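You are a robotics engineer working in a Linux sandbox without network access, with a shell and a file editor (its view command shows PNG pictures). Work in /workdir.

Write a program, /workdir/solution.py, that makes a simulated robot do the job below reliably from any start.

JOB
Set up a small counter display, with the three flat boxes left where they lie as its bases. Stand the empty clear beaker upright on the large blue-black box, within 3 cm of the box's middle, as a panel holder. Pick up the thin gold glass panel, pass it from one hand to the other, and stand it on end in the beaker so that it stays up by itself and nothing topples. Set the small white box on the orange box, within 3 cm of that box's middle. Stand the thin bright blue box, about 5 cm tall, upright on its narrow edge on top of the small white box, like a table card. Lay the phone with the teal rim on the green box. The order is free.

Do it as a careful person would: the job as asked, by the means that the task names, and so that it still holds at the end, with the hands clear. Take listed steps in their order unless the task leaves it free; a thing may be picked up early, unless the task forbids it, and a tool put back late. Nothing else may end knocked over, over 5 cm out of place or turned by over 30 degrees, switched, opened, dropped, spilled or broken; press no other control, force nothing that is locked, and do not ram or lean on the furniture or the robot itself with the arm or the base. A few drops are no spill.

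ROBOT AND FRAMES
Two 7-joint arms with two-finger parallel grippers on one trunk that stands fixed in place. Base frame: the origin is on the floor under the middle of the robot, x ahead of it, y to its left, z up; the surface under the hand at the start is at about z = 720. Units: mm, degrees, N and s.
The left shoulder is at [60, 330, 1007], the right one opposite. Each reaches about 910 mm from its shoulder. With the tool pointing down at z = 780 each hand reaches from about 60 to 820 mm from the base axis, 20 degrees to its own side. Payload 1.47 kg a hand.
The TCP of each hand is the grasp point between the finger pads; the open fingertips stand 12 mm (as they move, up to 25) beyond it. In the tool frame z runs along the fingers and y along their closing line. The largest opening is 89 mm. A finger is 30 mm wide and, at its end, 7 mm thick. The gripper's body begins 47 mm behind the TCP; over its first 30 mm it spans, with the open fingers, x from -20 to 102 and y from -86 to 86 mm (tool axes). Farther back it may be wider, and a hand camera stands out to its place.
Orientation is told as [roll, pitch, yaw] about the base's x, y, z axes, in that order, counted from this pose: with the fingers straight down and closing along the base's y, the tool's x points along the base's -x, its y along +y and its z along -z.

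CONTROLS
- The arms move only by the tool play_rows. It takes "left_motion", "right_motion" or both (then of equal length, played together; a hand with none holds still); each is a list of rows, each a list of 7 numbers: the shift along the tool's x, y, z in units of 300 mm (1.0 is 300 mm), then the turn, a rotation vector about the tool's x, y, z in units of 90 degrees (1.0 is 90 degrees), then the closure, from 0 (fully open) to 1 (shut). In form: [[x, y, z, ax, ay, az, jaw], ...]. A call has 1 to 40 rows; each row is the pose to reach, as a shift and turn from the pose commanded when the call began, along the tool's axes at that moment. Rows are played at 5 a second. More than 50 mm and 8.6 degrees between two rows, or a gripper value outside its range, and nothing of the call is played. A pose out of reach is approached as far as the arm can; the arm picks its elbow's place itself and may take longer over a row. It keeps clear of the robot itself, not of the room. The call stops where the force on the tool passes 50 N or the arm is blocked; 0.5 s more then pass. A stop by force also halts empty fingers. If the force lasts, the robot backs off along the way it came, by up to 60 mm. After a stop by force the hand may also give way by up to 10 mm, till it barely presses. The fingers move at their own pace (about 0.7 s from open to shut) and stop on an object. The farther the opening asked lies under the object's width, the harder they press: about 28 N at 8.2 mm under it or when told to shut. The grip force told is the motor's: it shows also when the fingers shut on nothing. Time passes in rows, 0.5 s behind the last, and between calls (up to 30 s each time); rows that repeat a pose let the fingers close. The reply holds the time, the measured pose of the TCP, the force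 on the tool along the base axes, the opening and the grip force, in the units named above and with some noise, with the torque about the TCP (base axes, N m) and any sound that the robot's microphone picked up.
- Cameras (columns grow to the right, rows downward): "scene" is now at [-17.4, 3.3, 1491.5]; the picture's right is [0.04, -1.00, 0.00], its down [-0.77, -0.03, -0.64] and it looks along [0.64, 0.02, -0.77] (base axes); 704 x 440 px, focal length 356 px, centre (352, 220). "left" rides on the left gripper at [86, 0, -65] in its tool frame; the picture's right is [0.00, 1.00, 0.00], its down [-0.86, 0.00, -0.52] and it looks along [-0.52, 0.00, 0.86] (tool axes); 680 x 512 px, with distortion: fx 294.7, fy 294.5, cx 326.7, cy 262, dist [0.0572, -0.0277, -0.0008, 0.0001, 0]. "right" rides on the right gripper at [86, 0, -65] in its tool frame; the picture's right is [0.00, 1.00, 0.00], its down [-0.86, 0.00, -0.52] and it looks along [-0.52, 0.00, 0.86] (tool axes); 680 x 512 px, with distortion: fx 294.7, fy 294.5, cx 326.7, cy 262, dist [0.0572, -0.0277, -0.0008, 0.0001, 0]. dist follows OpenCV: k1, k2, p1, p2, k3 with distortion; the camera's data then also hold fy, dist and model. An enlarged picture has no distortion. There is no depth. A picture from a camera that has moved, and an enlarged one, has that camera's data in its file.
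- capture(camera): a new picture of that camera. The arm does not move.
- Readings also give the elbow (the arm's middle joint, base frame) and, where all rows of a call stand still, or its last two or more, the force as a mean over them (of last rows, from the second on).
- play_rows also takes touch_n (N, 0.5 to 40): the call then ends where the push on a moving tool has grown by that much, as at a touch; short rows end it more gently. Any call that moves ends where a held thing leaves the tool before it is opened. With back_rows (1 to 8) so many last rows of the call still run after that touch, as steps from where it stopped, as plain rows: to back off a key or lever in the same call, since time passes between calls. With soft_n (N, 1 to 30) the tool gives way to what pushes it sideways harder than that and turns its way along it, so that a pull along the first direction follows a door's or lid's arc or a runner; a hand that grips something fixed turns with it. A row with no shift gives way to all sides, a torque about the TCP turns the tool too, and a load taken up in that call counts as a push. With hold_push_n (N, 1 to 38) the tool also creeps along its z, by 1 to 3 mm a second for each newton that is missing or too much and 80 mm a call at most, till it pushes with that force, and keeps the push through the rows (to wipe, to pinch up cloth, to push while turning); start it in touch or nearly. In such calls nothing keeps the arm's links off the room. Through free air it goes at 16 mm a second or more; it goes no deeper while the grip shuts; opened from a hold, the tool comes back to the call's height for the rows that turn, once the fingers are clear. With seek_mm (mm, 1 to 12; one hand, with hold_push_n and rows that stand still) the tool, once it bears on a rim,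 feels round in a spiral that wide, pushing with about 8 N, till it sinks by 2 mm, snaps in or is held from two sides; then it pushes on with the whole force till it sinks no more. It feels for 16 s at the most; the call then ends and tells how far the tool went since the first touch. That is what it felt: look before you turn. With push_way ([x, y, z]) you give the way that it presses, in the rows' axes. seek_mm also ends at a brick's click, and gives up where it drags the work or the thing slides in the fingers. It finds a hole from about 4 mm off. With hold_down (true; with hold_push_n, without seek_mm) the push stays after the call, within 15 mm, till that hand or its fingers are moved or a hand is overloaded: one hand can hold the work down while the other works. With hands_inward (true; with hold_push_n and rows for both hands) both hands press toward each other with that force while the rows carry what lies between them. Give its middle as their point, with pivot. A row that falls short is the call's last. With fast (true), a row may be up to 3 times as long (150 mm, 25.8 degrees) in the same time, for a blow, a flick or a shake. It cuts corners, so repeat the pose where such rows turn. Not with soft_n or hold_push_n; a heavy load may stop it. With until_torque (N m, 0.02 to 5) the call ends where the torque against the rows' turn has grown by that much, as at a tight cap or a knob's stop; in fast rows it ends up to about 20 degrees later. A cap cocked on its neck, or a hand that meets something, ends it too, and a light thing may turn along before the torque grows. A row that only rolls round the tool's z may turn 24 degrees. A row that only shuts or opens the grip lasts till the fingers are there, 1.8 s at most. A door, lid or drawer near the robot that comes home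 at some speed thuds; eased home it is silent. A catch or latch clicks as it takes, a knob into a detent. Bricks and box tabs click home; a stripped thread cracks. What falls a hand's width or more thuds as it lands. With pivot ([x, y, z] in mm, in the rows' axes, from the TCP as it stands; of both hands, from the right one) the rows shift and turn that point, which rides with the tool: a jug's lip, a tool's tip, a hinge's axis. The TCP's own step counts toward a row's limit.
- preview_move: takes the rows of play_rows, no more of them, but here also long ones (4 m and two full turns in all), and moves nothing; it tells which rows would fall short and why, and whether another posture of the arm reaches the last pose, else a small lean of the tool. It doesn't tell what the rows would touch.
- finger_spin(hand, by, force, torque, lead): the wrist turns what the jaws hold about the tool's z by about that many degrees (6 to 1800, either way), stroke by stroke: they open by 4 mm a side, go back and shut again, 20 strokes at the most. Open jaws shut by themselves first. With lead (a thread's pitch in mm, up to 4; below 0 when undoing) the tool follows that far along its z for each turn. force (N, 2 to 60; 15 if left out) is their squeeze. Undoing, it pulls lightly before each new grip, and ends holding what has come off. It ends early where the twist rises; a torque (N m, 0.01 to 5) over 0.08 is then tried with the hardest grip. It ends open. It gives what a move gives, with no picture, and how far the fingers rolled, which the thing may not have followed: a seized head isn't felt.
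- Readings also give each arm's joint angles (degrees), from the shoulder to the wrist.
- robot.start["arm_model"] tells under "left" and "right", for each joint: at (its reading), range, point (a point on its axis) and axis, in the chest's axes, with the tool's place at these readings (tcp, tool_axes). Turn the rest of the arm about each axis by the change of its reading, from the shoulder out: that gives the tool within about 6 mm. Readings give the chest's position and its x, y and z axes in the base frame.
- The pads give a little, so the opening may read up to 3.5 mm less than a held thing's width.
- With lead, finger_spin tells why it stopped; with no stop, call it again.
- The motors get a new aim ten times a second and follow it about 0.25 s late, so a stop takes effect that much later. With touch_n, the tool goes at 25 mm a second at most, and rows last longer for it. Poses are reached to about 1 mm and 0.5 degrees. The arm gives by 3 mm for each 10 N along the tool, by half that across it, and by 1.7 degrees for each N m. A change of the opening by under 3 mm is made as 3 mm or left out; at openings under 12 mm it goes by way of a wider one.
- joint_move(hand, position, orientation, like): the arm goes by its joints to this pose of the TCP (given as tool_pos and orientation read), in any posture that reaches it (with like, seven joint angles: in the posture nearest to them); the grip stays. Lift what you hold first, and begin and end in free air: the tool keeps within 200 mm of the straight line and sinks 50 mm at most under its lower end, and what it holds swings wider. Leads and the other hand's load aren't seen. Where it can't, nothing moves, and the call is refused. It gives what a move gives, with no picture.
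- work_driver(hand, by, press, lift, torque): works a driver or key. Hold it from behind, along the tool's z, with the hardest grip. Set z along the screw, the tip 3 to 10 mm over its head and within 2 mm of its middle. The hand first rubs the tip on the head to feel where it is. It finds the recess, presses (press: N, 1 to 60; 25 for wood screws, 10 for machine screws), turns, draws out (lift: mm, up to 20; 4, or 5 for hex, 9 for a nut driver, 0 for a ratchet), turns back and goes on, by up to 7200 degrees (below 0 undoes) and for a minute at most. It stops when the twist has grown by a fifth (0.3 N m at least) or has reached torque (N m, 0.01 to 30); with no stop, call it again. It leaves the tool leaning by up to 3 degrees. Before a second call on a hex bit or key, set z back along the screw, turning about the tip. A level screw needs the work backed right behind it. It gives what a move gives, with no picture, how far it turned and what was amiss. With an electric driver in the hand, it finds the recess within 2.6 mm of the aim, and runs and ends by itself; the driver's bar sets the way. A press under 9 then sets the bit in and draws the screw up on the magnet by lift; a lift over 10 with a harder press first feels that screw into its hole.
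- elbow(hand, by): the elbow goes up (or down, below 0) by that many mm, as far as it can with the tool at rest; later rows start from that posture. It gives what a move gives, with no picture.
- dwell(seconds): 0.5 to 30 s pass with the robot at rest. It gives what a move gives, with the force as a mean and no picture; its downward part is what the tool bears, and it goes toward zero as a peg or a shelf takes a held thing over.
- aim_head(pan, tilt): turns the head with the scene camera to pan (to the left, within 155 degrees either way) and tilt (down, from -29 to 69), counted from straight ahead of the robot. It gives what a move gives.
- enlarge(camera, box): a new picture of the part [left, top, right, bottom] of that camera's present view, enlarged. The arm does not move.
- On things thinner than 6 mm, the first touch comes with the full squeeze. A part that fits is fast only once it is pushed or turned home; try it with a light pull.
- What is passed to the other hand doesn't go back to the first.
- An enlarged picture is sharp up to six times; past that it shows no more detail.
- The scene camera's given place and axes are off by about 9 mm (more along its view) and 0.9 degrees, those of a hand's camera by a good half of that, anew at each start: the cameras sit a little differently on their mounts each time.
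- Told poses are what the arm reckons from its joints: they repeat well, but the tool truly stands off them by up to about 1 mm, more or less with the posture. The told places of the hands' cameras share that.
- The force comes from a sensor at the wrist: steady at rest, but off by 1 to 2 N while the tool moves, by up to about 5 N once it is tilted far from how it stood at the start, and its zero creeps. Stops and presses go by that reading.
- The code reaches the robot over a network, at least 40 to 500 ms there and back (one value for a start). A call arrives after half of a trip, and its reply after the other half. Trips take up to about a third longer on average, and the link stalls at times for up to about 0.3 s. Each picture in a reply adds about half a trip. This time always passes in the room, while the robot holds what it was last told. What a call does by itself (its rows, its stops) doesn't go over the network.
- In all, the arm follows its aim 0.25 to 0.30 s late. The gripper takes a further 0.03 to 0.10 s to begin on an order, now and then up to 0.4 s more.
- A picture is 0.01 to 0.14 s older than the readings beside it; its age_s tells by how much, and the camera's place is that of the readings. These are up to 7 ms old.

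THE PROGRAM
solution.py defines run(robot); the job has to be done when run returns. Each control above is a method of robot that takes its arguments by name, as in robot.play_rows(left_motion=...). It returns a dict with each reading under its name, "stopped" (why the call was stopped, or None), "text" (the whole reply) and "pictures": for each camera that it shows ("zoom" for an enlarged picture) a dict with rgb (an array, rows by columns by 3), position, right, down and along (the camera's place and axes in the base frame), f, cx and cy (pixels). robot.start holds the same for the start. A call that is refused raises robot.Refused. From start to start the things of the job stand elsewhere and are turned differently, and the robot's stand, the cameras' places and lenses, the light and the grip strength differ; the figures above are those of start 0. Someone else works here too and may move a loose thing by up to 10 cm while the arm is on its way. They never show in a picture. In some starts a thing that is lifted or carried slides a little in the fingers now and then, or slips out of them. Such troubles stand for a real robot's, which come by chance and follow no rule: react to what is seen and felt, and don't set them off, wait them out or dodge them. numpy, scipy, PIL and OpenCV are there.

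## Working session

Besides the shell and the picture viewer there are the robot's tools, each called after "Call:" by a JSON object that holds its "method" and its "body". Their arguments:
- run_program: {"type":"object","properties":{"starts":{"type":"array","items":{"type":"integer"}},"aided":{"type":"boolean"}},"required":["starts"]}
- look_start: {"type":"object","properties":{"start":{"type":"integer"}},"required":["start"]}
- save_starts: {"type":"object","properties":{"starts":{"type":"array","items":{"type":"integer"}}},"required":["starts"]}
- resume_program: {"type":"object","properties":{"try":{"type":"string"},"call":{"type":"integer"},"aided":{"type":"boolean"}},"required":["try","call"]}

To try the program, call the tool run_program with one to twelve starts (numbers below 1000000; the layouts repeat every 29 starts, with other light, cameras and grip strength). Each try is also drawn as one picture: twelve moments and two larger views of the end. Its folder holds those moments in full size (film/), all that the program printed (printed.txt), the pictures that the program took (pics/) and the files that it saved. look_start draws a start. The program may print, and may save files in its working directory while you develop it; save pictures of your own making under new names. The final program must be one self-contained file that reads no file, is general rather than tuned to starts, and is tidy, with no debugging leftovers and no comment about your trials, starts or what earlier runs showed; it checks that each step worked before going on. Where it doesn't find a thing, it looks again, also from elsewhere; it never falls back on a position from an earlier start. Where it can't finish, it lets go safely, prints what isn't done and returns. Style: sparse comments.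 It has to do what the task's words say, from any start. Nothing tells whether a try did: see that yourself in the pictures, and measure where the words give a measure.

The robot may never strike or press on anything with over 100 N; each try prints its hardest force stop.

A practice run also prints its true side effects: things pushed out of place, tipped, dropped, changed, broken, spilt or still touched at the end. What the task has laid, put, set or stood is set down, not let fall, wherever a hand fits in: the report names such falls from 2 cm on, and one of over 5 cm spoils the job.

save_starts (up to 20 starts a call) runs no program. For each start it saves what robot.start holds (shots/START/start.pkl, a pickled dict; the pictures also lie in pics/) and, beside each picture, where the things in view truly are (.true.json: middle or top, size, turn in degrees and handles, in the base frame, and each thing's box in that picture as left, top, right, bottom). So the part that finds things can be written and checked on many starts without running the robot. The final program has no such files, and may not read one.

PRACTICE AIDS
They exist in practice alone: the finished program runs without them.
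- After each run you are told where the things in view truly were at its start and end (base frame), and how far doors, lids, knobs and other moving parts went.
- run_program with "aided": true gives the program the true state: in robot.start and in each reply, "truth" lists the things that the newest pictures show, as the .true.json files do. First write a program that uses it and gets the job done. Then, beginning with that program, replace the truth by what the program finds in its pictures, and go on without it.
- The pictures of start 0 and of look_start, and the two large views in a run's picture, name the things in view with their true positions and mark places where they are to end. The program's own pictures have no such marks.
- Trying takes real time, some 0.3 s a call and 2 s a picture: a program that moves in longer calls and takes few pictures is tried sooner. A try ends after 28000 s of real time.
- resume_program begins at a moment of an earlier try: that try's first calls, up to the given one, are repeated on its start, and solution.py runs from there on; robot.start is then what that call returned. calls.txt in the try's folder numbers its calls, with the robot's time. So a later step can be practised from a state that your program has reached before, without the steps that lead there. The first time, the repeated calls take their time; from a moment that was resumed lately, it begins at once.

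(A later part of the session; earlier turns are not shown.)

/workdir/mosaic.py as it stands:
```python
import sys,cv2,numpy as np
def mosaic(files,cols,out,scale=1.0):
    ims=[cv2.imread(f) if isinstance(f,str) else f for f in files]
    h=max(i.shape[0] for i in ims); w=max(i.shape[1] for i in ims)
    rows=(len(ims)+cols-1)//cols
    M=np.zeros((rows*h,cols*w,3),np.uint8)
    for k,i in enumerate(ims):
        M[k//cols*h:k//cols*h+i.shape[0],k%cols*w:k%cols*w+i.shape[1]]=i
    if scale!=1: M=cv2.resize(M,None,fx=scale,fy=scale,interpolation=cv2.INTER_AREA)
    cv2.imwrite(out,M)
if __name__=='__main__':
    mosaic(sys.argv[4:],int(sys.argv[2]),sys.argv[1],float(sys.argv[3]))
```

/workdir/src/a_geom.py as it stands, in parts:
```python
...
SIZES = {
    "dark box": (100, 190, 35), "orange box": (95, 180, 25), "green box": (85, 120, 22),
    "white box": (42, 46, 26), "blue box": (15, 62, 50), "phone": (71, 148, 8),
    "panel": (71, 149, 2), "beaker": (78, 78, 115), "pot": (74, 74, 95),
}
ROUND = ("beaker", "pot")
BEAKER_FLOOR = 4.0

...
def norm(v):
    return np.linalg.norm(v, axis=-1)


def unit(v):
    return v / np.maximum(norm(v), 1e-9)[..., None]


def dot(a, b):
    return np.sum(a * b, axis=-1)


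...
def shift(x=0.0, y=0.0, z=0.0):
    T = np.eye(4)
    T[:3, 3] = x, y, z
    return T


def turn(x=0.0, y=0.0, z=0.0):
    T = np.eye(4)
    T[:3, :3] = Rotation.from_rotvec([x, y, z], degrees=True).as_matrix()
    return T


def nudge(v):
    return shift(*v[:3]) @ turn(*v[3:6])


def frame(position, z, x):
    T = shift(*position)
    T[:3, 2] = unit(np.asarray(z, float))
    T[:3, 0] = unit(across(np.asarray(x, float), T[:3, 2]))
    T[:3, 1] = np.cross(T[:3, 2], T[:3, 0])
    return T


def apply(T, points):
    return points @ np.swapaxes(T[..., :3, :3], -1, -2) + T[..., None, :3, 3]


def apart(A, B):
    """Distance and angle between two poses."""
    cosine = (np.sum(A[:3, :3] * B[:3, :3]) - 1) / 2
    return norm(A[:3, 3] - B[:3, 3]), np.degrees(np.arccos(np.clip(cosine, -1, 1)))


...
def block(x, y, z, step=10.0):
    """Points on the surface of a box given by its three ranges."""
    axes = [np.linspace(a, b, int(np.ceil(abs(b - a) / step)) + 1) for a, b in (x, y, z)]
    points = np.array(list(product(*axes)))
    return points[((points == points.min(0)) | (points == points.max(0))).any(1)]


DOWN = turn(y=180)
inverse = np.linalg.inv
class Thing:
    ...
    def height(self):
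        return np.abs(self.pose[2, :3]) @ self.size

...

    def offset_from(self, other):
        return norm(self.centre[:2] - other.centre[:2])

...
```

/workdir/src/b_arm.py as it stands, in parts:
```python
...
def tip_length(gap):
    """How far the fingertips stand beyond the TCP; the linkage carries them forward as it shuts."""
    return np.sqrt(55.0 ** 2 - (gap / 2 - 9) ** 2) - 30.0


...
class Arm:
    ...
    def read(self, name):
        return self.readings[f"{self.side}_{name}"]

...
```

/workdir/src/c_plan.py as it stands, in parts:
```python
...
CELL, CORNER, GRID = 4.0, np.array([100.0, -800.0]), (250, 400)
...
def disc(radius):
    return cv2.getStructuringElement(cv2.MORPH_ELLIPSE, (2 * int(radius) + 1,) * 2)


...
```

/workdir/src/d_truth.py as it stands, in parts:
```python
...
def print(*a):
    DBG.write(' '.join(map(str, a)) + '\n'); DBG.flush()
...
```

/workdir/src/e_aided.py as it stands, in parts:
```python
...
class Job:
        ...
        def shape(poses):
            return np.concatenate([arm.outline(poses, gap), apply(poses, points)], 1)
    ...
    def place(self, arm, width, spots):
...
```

View /workdir/v/s.png

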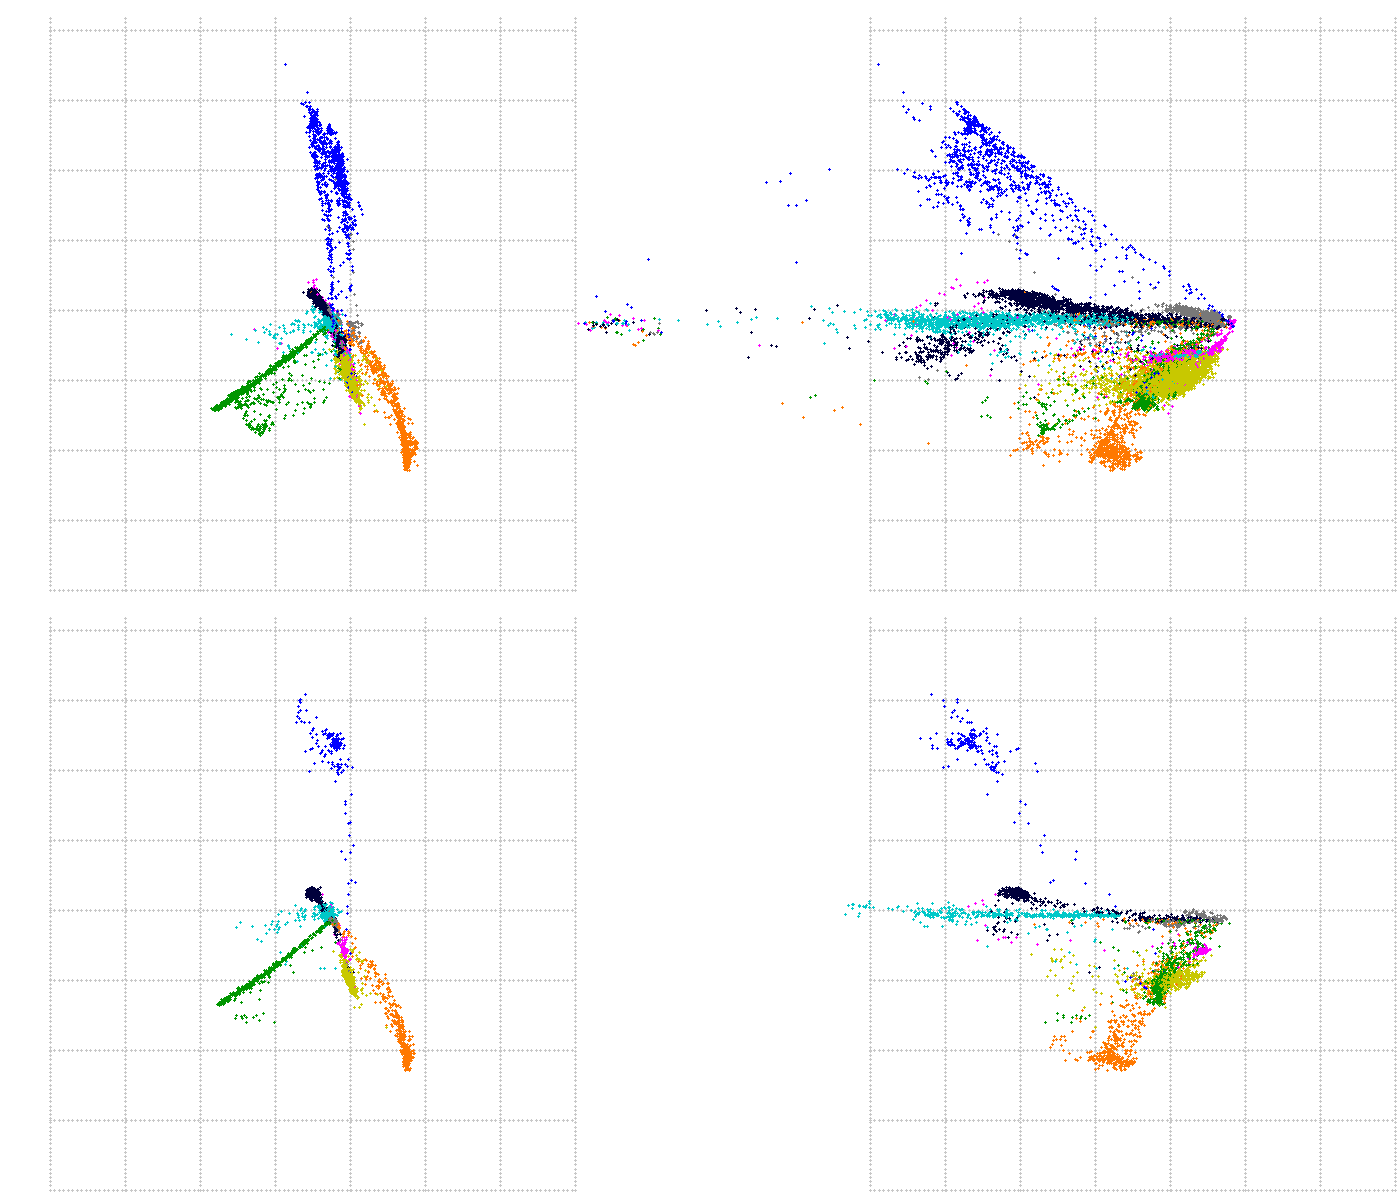

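```bash
cd /workdir; cat > src/v_core.py <<'E'
# ---------------------------------------------------------------- pictures

WOOD = np.array([198, 175, 115], np.float32)


def ramp(x, a, b):
    return np.clip((x - a) / (b - a), 0, 1)


def band(x, a, b, soft):
    return ramp(x, a - soft, a) * ramp(x, b + soft, b)


# How much a pixel looks like a thing, from log(red / green), log(blue / green) and log(green / wood's green).
LOOKS = {
    "wood": lambda r, b, g: band(r, 0.03, 0.22, 0.04) * band(b, -0.7, -0.24, 0.08) * ramp(g, -1.0, -0.7),
    "dark box": lambda r, b, g: ramp(g, -0.3, -0.7) * band(b, -0.2, 0.4, 0.15) * band(r, -0.25, 0.12, 0.1),
    "orange box": lambda r, b, g: ramp(r, 0.22, 0.36) * ramp(b + 0.8 * r, 0.1, -0.1),
    "green box": lambda r, b, g: ramp(r, -0.05, -0.25) * ramp(b - 0.5 * r, 0.05, -0.08),
    "blue box": lambda r, b, g: ramp(b, 0.3, 0.7) * ramp(r, -0.6, -0.35),
    "white box": lambda r, b, g: band(b, -0.14, 0.12, 0.14) * band(r, -0.08, 0.1, 0.08) * ramp(g, -0.8, -0.45),
    "teal": lambda r, b, g: ramp(r, -0.1, -0.3) * band(b - 0.2 * r, -0.08, 0.1, 0.1),
    "phone": lambda r, b, g: np.maximum(ramp(g, -0.3, -0.8) * ramp(b, -0.35, -0.2), LOOKS["teal"](r, b, g)),
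    "panel": lambda r, b, g: band(b, -0.27, -0.15, 0.1) * band(r, 0.05, 0.16, 0.04) * ramp(g, -0.9, -0.6),
}


class View:
    """A picture, white-balanced on the wood. The mount, shared per camera, corrects its told place."""

    def __init__(self, picture, mount, hidden=()):
        self.told, self.mount = frame(picture["position"], picture["along"], picture["right"]), mount
        self.K = np.array([[picture["f"], 0, picture["cx"]], [0, picture.get("fy", picture["f"]), picture["cy"]], [0, 0, 1]])
        rgb, valid = picture["rgb"].astype(np.float32), np.ones(picture["rgb"].shape[:2], np.float32)
        if picture.get("dist") is not None:
            rgb, valid = (cv2.undistort(image, self.K, np.array(picture["dist"], float)) for image in (rgb, valid))
        self.rgb = cv2.GaussianBlur(rgb, (0, 0), 0.6) + 3
        r, b, g = self.tones()
        wood = (r > 0) & (r < 0.3) & (b < -0.25) & (b > -0.8) & (g > -1)
        if wood.mean() > 0.03:
            self.rgb *= WOOD / np.median(self.rgb[wood], 0)
        self.valid, self.hidden, self.looks = valid > 0.99, hidden, {}

    def tones(self):
        red, green, blue = cv2.split(np.log(self.rgb))
        return red - green, blue - green, green - np.log(WOOD[1])

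    def look(self, name):
        if name not in self.looks:
            self.looks[name] = LOOKS[name](*self.tones()).astype(np.float32)
        return self.looks[name]

    @property
    def pose(self):
        return self.told @ nudge(self.mount)

    def project(self, points):
        local = apply(inverse(self.pose), points) @ self.K.T
        return local[..., :2] / np.maximum(local[..., 2:], 5), local[..., 2]

    def cover(self, solids, margin=0):
        """The pixels that these convex solids cover."""
        mask = np.zeros(self.valid.shape, np.uint8)
        for points in solids:
            pixels, depth = self.project(points)
            if depth.max() > 20:
                cv2.fillConvexPoly(mask, cv2.convexHull(np.round(pixels[depth > 20]).astype(np.int32)), 1)
        return cv2.dilate(mask, disc(margin)) > 0

    def clear(self, solids=()):
        return self.valid & ~self.cover(self.hidden, 9) & ~self.cover(solids, 3)

    def on_plane(self, image, z):
        """The image as it falls on the map's cells at a height."""
        cell = np.array([[0, CELL, CORNER[0]], [CELL, 0, CORNER[1]], [0, 0, z], [0, 0, 1]])
        H = self.K @ inverse(self.pose)[:3] @ cell
        ahead = H[2, 0] * np.arange(GRID[1]) + H[2, 1] * np.arange(GRID[0])[:, None] + H[2, 2] > 20
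        return cv2.warpPerspective(image.astype(np.float32), H, GRID[::-1], flags=cv2.INTER_LINEAR | cv2.WARP_INVERSE_MAP) * ahead


def sample(image, pixels):
    pixels = pixels.astype(np.float32)
    return cv2.remap(image.astype(np.float32, copy=False), pixels[..., 0], pixels[..., 1], cv2.INTER_LINEAR)


class Sighting:
    """Where a thing's outline is found in a view, within a radius (pixels) of where it is expected."""

    def __init__(self, view, thing, radius, clear):
        self.view, self.thing = view, thing
        self.points, self.normals = self.outline()
        pixels = view.project(apply(thing.pose, self.points))[0]
        steps = np.arange(-radius - 4, radius + 4.1, 0.5)
        strip = pixels[:, None] + steps[:, None] * self.normals[:, None]
        visible = sample(clear, strip) > 0.99
        colour = cv2.blur(sample(view.rgb, strip), (1, 3))
        like = cv2.blur(sample(view.look(thing.name), strip), (5, 3))
        contrast = norm(colour[:, 10:-6] - colour[:, 6:-10])
        response = contrast * (0.1 + np.maximum(like[:, 2:-14] - like[:, 14:-2], 0)) * (visible[:, 2:-14] & visible[:, 14:-2])
        steps = steps[8:-8]
        best = np.argmax(response * (1 - 0.5 * (steps / radius) ** 2), 1)
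        rows = np.arange(len(best))[:, None]
        near = np.clip(best[:, None] + np.arange(-3, 4), 0, len(steps) - 1)
        peak = contrast[rows, near] ** 4 + 1e-9
        self.offsets = np.sum(steps[near] * peak, 1) / peak.sum(1)
        self.targets = pixels + self.offsets[:, None] * self.normals
        self.strength = response[rows[:, 0], best]
        self.visible = visible[:, visible.shape[1] // 2 - 6:visible.shape[1] // 2 + 7].all(1)
        self.weights = ramp(self.strength, 2, 10) * self.visible

    def outline(self):
        corners = self.thing.corners()
        pixels = self.view.project(apply(self.thing.pose, corners))[0]
        ring = cv2.convexHull(pixels.astype(np.float32), returnPoints=False).ravel()
        sides = pixels[np.roll(ring, -1)] - pixels[ring]
        marks = np.concatenate([[0], np.cumsum(norm(sides))])
        at = np.linspace(0, marks[-1], int(np.clip(marks[-1] / 4, 24, 120)), endpoint=False) + 1e-3
        k = np.clip(np.searchsorted(marks, at) - 1, 0, len(ring) - 1)
        t = ((at - marks[k]) / (marks[k + 1] - marks[k]))[:, None]
        return corners[ring[k]] * (1 - t) + corners[np.roll(ring, -1)[k]] * t, unit(sides[k][:, ::-1] * [1, -1])

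    def misfit(self):
        return dot(self.view.project(apply(self.thing.pose, self.points))[0] - self.targets, self.normals)
E
python - <<'E'
s=open('/workdir/src/a_geom.py').read()
s=s.replace('''    def offset_from(self, other):''','''    def corners(self):
        half, radius = self.size / 2, CORNER_RADIUS.get(self.name, 0)
        arc = np.linspace(0, np.pi / 2, 1 + int(radius / 3))
        quarter = half[:2] - radius + radius * np.stack([np.cos(arc), np.sin(arc)], 1)
        ring = np.unique(np.vstack([quarter * sign for sign in product((1, -1), repeat=2)]).round(6), axis=0)
        taper = BEAKER_TAPER if self.name == "beaker" else 1
        return np.vstack([np.c_[ring * scale, np.full(len(ring), z)] for scale, z in ((taper, -half[2]), (1, half[2]))])

    def offset_from(self, other):''')
s=s.replace('BEAKER_FLOOR = 4.0','CORNER_RADIUS = {"phone": 9, "panel": 9, "beaker": 39, "pot": 37}\nBEAKER_FLOOR, BEAKER_TAPER = 4.0, 0.9')
open('/workdir/src/a_geom.py','w').write(s)
E
cat > vh.py <<'E'
import pickle,glob,time,sys
for f in ('a_geom','b_arm','c_plan','v_core'): exec(open(f'src/{f}.py').read())
TRUE = {"screen box": "dark box", "back cover box": "orange box", "battery box": "green box", "wipes box": "white box",
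        "blue flux box": "blue box", "teal phone": "phone", "gold glass back": "panel", "clear water beaker": "beaker"}
RUNS=['runs/008_start0']+sorted(glob.glob('runs/012*'))
def true_things(truth,d=None):
    d={} if d is None else d
    for t in truth:
        if t['name'] in TRUE:
            name=TRUE[t['name']]; p=shift(*t['centre'])@turn(z=t['yaw']-(90 if name=='panel' else 0)); p[2,3]=np.mean(t['foot_top_z'])
            if abs(t['foot_top_z'][0]-720)<1.5: p[2,3]=720+SIZES[name][2]/2
            d[name]=Thing(name,p)
    return d
def tool_pose(R,s):
    T = shift(*R[s+"_tool_pos"]); T[:3, :3] = Rotation.from_euler("xyz", R[s+"_orientation"], degrees=True).as_matrix(); return T@DOWN
def finger_solids(gap):
    tip,y=tip_length(gap),gap/2
    return [np.vstack([block((-15,15),(y,y+7),(tip,tip-1),99),block((-15,15),(y,y+16),(tip-30,tip-55),99),block((-18,18),(y+10,y+45),(-50,-70),99)])*[1,s,1] for s in (1,-1)]
def make_view(e,mounts):
    p=dict(e['picture']); p['rgb']=cv2.imdecode(p['rgb'],1); hidden=[]
    if e['camera']!='scene':
        T=tool_pose(e['readings'],e['camera']); hidden=[apply(T,s) for s in finger_solids(e['readings'][e['camera']+'_finger_gap'])]
    v=View(p,mounts[e['camera']],hidden); v.entry=e; return v
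def draw(view,sightings,scale=1):
    im=np.clip(view.rgb,0,255).astype(np.uint8)[...,::-1].copy(); im[~view.clear()]//=2; im[~view.clear(),0]+=60
    im=cv2.resize(im,None,fx=scale,fy=scale,interpolation=cv2.INTER_CUBIC)
    for s in sightings:
        if s.view is not view: continue
        px=view.project(apply(s.thing.pose,s.points))[0]
        for p,q,w in zip(px,s.targets,s.weights):
            cv2.circle(im,tuple(np.round((p+.5)*scale-.5).astype(int)),0 if scale<2 else 1,(255,0,255),-1)
            if w>.3: cv2.circle(im,tuple(np.round((q+.5)*scale-.5).astype(int)),0 if scale<2 else 1,(0,0,255),-1)
    return im
def adjust(sightings,things,mounts=(),free=(0,1,5),scale=1.0):
    starts=[t.pose.copy() for t in things]; free=list(free); n=len(free)
    def res(x):
        for k,t in enumerate(things):
            v=np.zeros(6); v[free]=x[k*n:k*n+n]; t.pose=shift(*v[:3])@starts[k]@turn(*v[3:])
        m=x[n*len(things):].reshape(-1,6)
        for a,b in zip(mounts,m): a[:]=b
        return np.concatenate([s.misfit()*s.weights for s in sightings]+[(m/[6,6,6,.7,.7,.7]).ravel(),x[:n*len(things)]/50])
    x0=np.concatenate([np.zeros(n*len(things))]+[m.copy() for m in mounts])
    r=least_squares(res,x0,loss='cauchy',f_scale=scale,max_nfev=8,x_scale=1.0); res(r.x)
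def sight(views,things,radius,others):
    out=[]
    for v in views:
        for t in things:
            d=norm(t.centre-v.pose[:3,3]); px,depth=v.project(apply(t.pose,t.corners()))
            if depth.min()<25 or (px.max(0)<0).any() or (px.min(0)>v.valid.shape[::-1]).any(): continue
            front=[apply(o.pose,o.corners()) for o in others if o is not t and o.top>t.top]
            out.append(Sighting(v,t,max(3,round(radius*v.K[0,0]/depth.mean())),v.clear(front)))
    return out
E
cat > t1.py <<'E'
exec(open('vh.py').read())
from mosaic import mosaic
cal={}
for r in RUNS:
    log=pickle.load(open(r+'/log.pkl','rb')); mounts={c:np.zeros(6) for c in ('scene','left','right')}
    es=[e for e in log if e['tag']=='survey']; views=[make_view(e,mounts) for e in es]
    T={}; T0={}
    for e in es: true_things(e['truth'],T); true_things(e['truth'],T0)
    use=[T[n] for n in T if n!='beaker']
    t0=time.time()
    for radius,sc in ((20,4),(8,2),(3,1),(3,.7)):
        S=sight(views,use,radius,T.values()); adjust(S,use,list(mounts.values()),scale=sc)
    print(r,f'{time.time()-t0:.1f}s',{k:v.round(2).tolist() for k,v in mounts.items()})
    for t in use:
        m=np.concatenate([s.misfit()[s.weights>.5] for s in S if s.thing is t]); vis=sum(s.visible.sum() for s in S if s.thing is t)
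        print(f"   {t.name:11s}",(t.centre-T0[t.name].centre).round(1),f"{apart(t.pose,T0[t.name].pose)[1]:.1f}deg support {(abs(m)<1.2).sum()/vis:.2f} bias {np.median(m):.2f} mad {np.median(abs(m)):.2f}")
    cal[r]=mounts
    if r==RUNS[2]: mosaic([draw(views[k],S) for k in (0,2,5,9)],2,'v/m.png')
pickle.dump(cal,open('cal.pkl','wb'))
E
python t1.py
```

```text
runs/008_start0 16.7s {'scene': [1.12, 6.5, -0.96, 0.12, -0.42, 0.29], 'left': [-3.52, 5.42, -8.69, 0.02, 0.22, -0.23], 'right': [-1.59, -1.73, -8.01, 0.16, -0.17, -0.77]}
   dark box    [0.  0.7 0. ] 0.3deg support 0.85 bias 0.33 mad 0.37
   panel       [0.7 2.1 0. ] 0.1deg support 0.91 bias 0.16 mad 0.27
   white box   [0.1 1.9 0. ] 0.8deg support 0.96 bias 0.17 mad 0.27
   orange box  [-1.   1.3  0. ] 0.4deg support 0.86 bias 0.13 mad 0.23
   blue box    [-0.2  2.   0. ] 0.3deg support 0.96 bias 0.39 mad 0.39
   phone       [0.7 0.9 0. ] 0.0deg support 0.67 bias 0.62 mad 0.66
   green box   [1.5 1.7 0. ] 0.4deg support 0.99 bias 0.23 mad 0.23
runs/012_start17 11.3s {'scene': [-1.07, 3.31, -0.25, -0.39, 0.06, -0.62], 'left': [1.99, 5.43, 0.93, -0.38, -0.43, 0.06], 'right': [3.79, 6.28, 11.04, -0.63, 0.12, 0.11]}
   dark box    [-0.5  0.6  0. ] 0.3deg support 0.96 bias 0.22 mad 0.27
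   panel       [-0.3  0.7  0. ] 0.0deg support 0.89 bias 0.31 mad 0.31
   white box   [-0.2  0.9  0. ] 0.7deg support 0.91 bias 0.23 mad 0.27
   orange box  [-0.6  1.   0. ] 0.4deg support 0.90 bias 0.23 mad 0.25
   blue box    [-0.   1.2  0. ] 0.4deg support 0.97 bias 0.34 mad 0.34
   phone       [-0.9  0.4  0. ] 0.4deg support 0.68 bias 0.63 mad 0.63
   green box   [-0.5  0.8  0. ] 0.1deg support 0.96 bias 0.13 mad 0.19
runs/012_start3 14.7s {'scene': [2.22, 0.12, -9.12, -0.6, -0.12, 0.99], 'left': [-0.76, 0.51, 5.14, -0.33, -0.57, -0.11], 'right': [5.11, -0.93, -12.19, 0.18, -0.56, 0.23]}
   dark box    [-2.2  1.8  0. ] 0.5deg support 0.93 bias 0.13 mad 0.19
   panel       [-1.4 -0.3  0. ] 0.2deg support 0.94 bias 0.10 mad 0.18
   white box   [-0.4  1.3  0. ] 0.6deg support 0.96 bias 0.23 mad 0.24
   orange box  [-1.   2.1  0. ] 0.5deg support 0.95 bias 0.02 mad 0.16
   blue box    [0.4 1.8 0. ] 0.5deg support 0.96 bias 0.33 mad 0.33
   phone       [-0.9  0.9  0. ] 0.0deg support 0.69 bias 0.70 mad 0.72
   green box   [-3.3  0.   0. ] 0.6deg support 0.86 bias 0.03 mad 0.25
runs/012_start38 14.0s {'scene': [0.76, -5.18, -10.27, -0.35, -0.18, -1.14], 'left': [-1.0, 1.6, -0.08, -0.16, 0.15, 0.01], 'right': [3.63, 2.51, -1.42, -0.13, 0.02, 0.09]}
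   dark box    [-0.6 -0.9  0. ] 0.0deg support 0.95 bias 0.10 mad 0.17
   panel       [ 0.2 -1.7  0. ] 0.1deg support 0.93 bias 0.13 mad 0.25
   white box   [ 1.4 -0.4  0. ] 0.1deg support 0.91 bias 0.18 mad 0.23
   orange box  [-0.1  0.3  0. ] 0.1deg support 0.96 bias 0.02 mad 0.14
   blue box    [0.8 0.7 0. ] 0.3deg support 1.00 bias 0.31 mad 0.31
   phone       [ 0.3 -0.2  0. ] 1.2deg support 0.79 bias 0.59 mad 0.61
   green box   [-1.5 -2.2  0. ] 0.1deg support 0.86 bias 0.01 mad 0.16
runs/012_start6 11.0s {'scene': [4.1, -1.14, -10.19, 0.47, 0.01, -0.84], 'left': [1.35, -2.24, -5.05, -0.11, 0.43, 0.13], 'right': [-2.86, 1.3, -6.09, 0.33, 0.12, -0.15]}
   dark box    [ 0.2 -0.6  0. ] 0.2deg support 0.91 bias 0.29 mad 0.37
   panel       [0.8 0.1 0. ] 0.3deg support 0.95 bias 0.21 mad 0.37
   white box   [-0.8  0.3  0. ] 0.7deg support 1.00 bias 0.28 mad 0.30
   orange box  [-1.5 -0.8  0. ] 0.0deg support 0.99 bias 0.23 mad 0.25
   blue box    [-1.8 -0.   0. ] 1.5deg support 0.95 bias 0.35 mad 0.36
   phone       [-0.5  0.2  0. ] 1.5deg support 0.66 bias 0.87 mad 0.87
   green box   [ 1.2 -0.5  0. ] 0.1deg support 0.91 bias 0.20 mad 0.28
runs/012_start7 10.1s {'scene': [3.82, 5.84, -3.31, 0.47, 0.5, 1.03], 'left': [1.89, 3.45, -11.69, -0.52, -0.26, 0.1], 'right': [-1.39, 3.44, -12.68, -0.06, 0.44, -0.03]}
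   dark box    [-0.4  0.8  0. ] 0.7deg support 0.96 bias 0.09 mad 0.19
   panel       [ 0.1 -0.4  0. ] 0.2deg support 0.96 bias 0.21 mad 0.26
   white box   [0.6 0.9 0. ] 0.3deg support 1.00 bias 0.16 mad 0.22
   orange box  [0.1 1.8 0. ] 0.1deg support 0.95 bias 0.00 mad 0.12
   blue box    [0.8 1.8 0. ] 0.1deg support 0.89 bias 0.28 mad 0.28
   phone       [-0.5  0.5  0. ] 0.2deg support 0.82 bias 0.61 mad 0.61
   green box   [-2.4 -0.7  0. ] 0.4deg support 0.89 bias 0.11 mad 0.18
runs/012_start8 12.9s {'scene': [3.47, 4.76, 12.34, 0.39, 0.41, 0.42], 'left': [-2.04, 1.64, -5.17, -0.5, 0.41, -0.15], 'right': [-4.84, 6.13, 2.9, -0.48, -0.12, -0.45]}
   dark box    [-0.2 -0.3  0. ] 0.3deg support 0.96 bias 0.20 mad 0.26
   panel       [0.6 0.7 0. ] 0.2deg support 0.90 bias 0.26 mad 0.29
   white box   [-0.3  0.5  0. ] 0.3deg support 0.97 bias 0.18 mad 0.24
   orange box  [-0.8 -0.4  0. ] 0.6deg support 0.97 bias 0.16 mad 0.20
   blue box    [-0.6  0.4  0. ] 0.3deg support 0.97 bias 0.29 mad 0.29
   phone       [0.9 1.2 0. ] 0.6deg support 0.68 bias 0.72 mad 0.76
   green box   [ 1.1 -0.2  0. ] 0.4deg support 0.92 bias 0.14 mad 0.18
```

View /workdir/v/m.png

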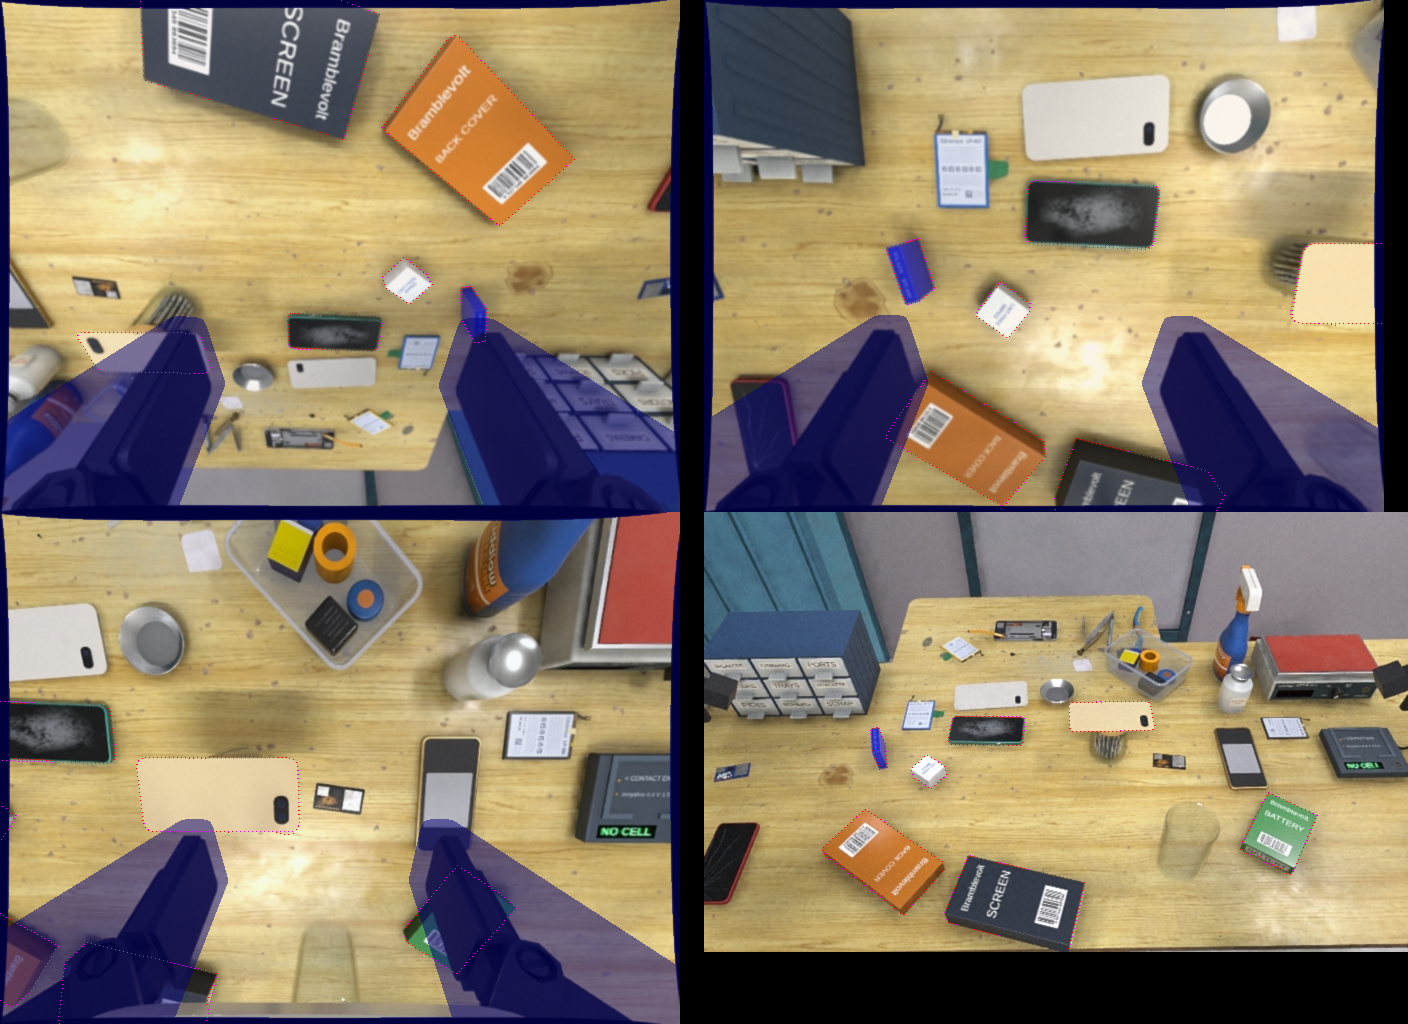

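```bash
cd /workdir; python - <<'E'
s=open('vh.py').read()
s=s.replace("""    return [np.vstack([block((-15,15),(y,y+7),(tip,tip-1),99),block((-15,15),(y,y+16),(tip-30,tip-55),99),block((-18,18),(y+10,y+45),(-50,-70),99)])*[1,s,1] for s in (1,-1)]""",
"""    one=[np.vstack([block((-15,15),(y,y+7),(tip,tip-1),99),block((-15,15),(y,y+14),(tip-30,tip-55),99)]),np.vstack([block((-15,15),(y,y+20),(tip-48,tip-60),99),block((-15,15),(40,53+.38*gap),(-62,-70),99)])]
    return [p*[1,s,1] for s in (1,-1) for p in one]+[block((-26,26),(-50,50),(-47,-60),99)]""")
open('vh.py','w').write(s)
E
cat > t2.py <<'E'
exec(open('vh.py').read())
from mosaic import mosaic
cal=pickle.load(open('cal.pkl','rb')); ims=[]
for r in RUNS[1:5]:
    log=pickle.load(open(r+'/log.pkl','rb')); mounts=cal[r]
    es=[e for e in log if e['tag'] in('survey','hover beaker')]; views=[make_view(e,mounts) for e in es]
    T={}
    for e in es: true_things(e['truth'],T)
    b=T['beaker']; row=[]
    for v in views[::-1]:
        px,d=v.project(apply(b.pose,b.corners())); c=px.mean(0); h=np.ptp(px,axis=0).max()*.7
        if d.min()<30 or not(40<c[0]<640 and 40<c[1]<420) or h<30: continue
        M=np.array([[150/h,0,150-150/h*c[0]],[0,150/h,150-150/h*c[1]]])
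        im=cv2.warpAffine(v.rgb,M,(300,300),flags=cv2.INTER_CUBIC); im=np.clip((im-WOOD)*2.5+150,0,255).astype(np.uint8)[...,::-1].copy()
        for p in px[::3]: cv2.circle(im,tuple(np.round(M@[*p,1]).astype(int)),1,(255,0,255),-1)
        row.append(im)
    ims+=(row+[np.zeros((300,300,3),np.uint8)]*5)[:5]
mosaic(ims,5,'v/m.png')
E
python t2.py
```

```text
(no output)
```

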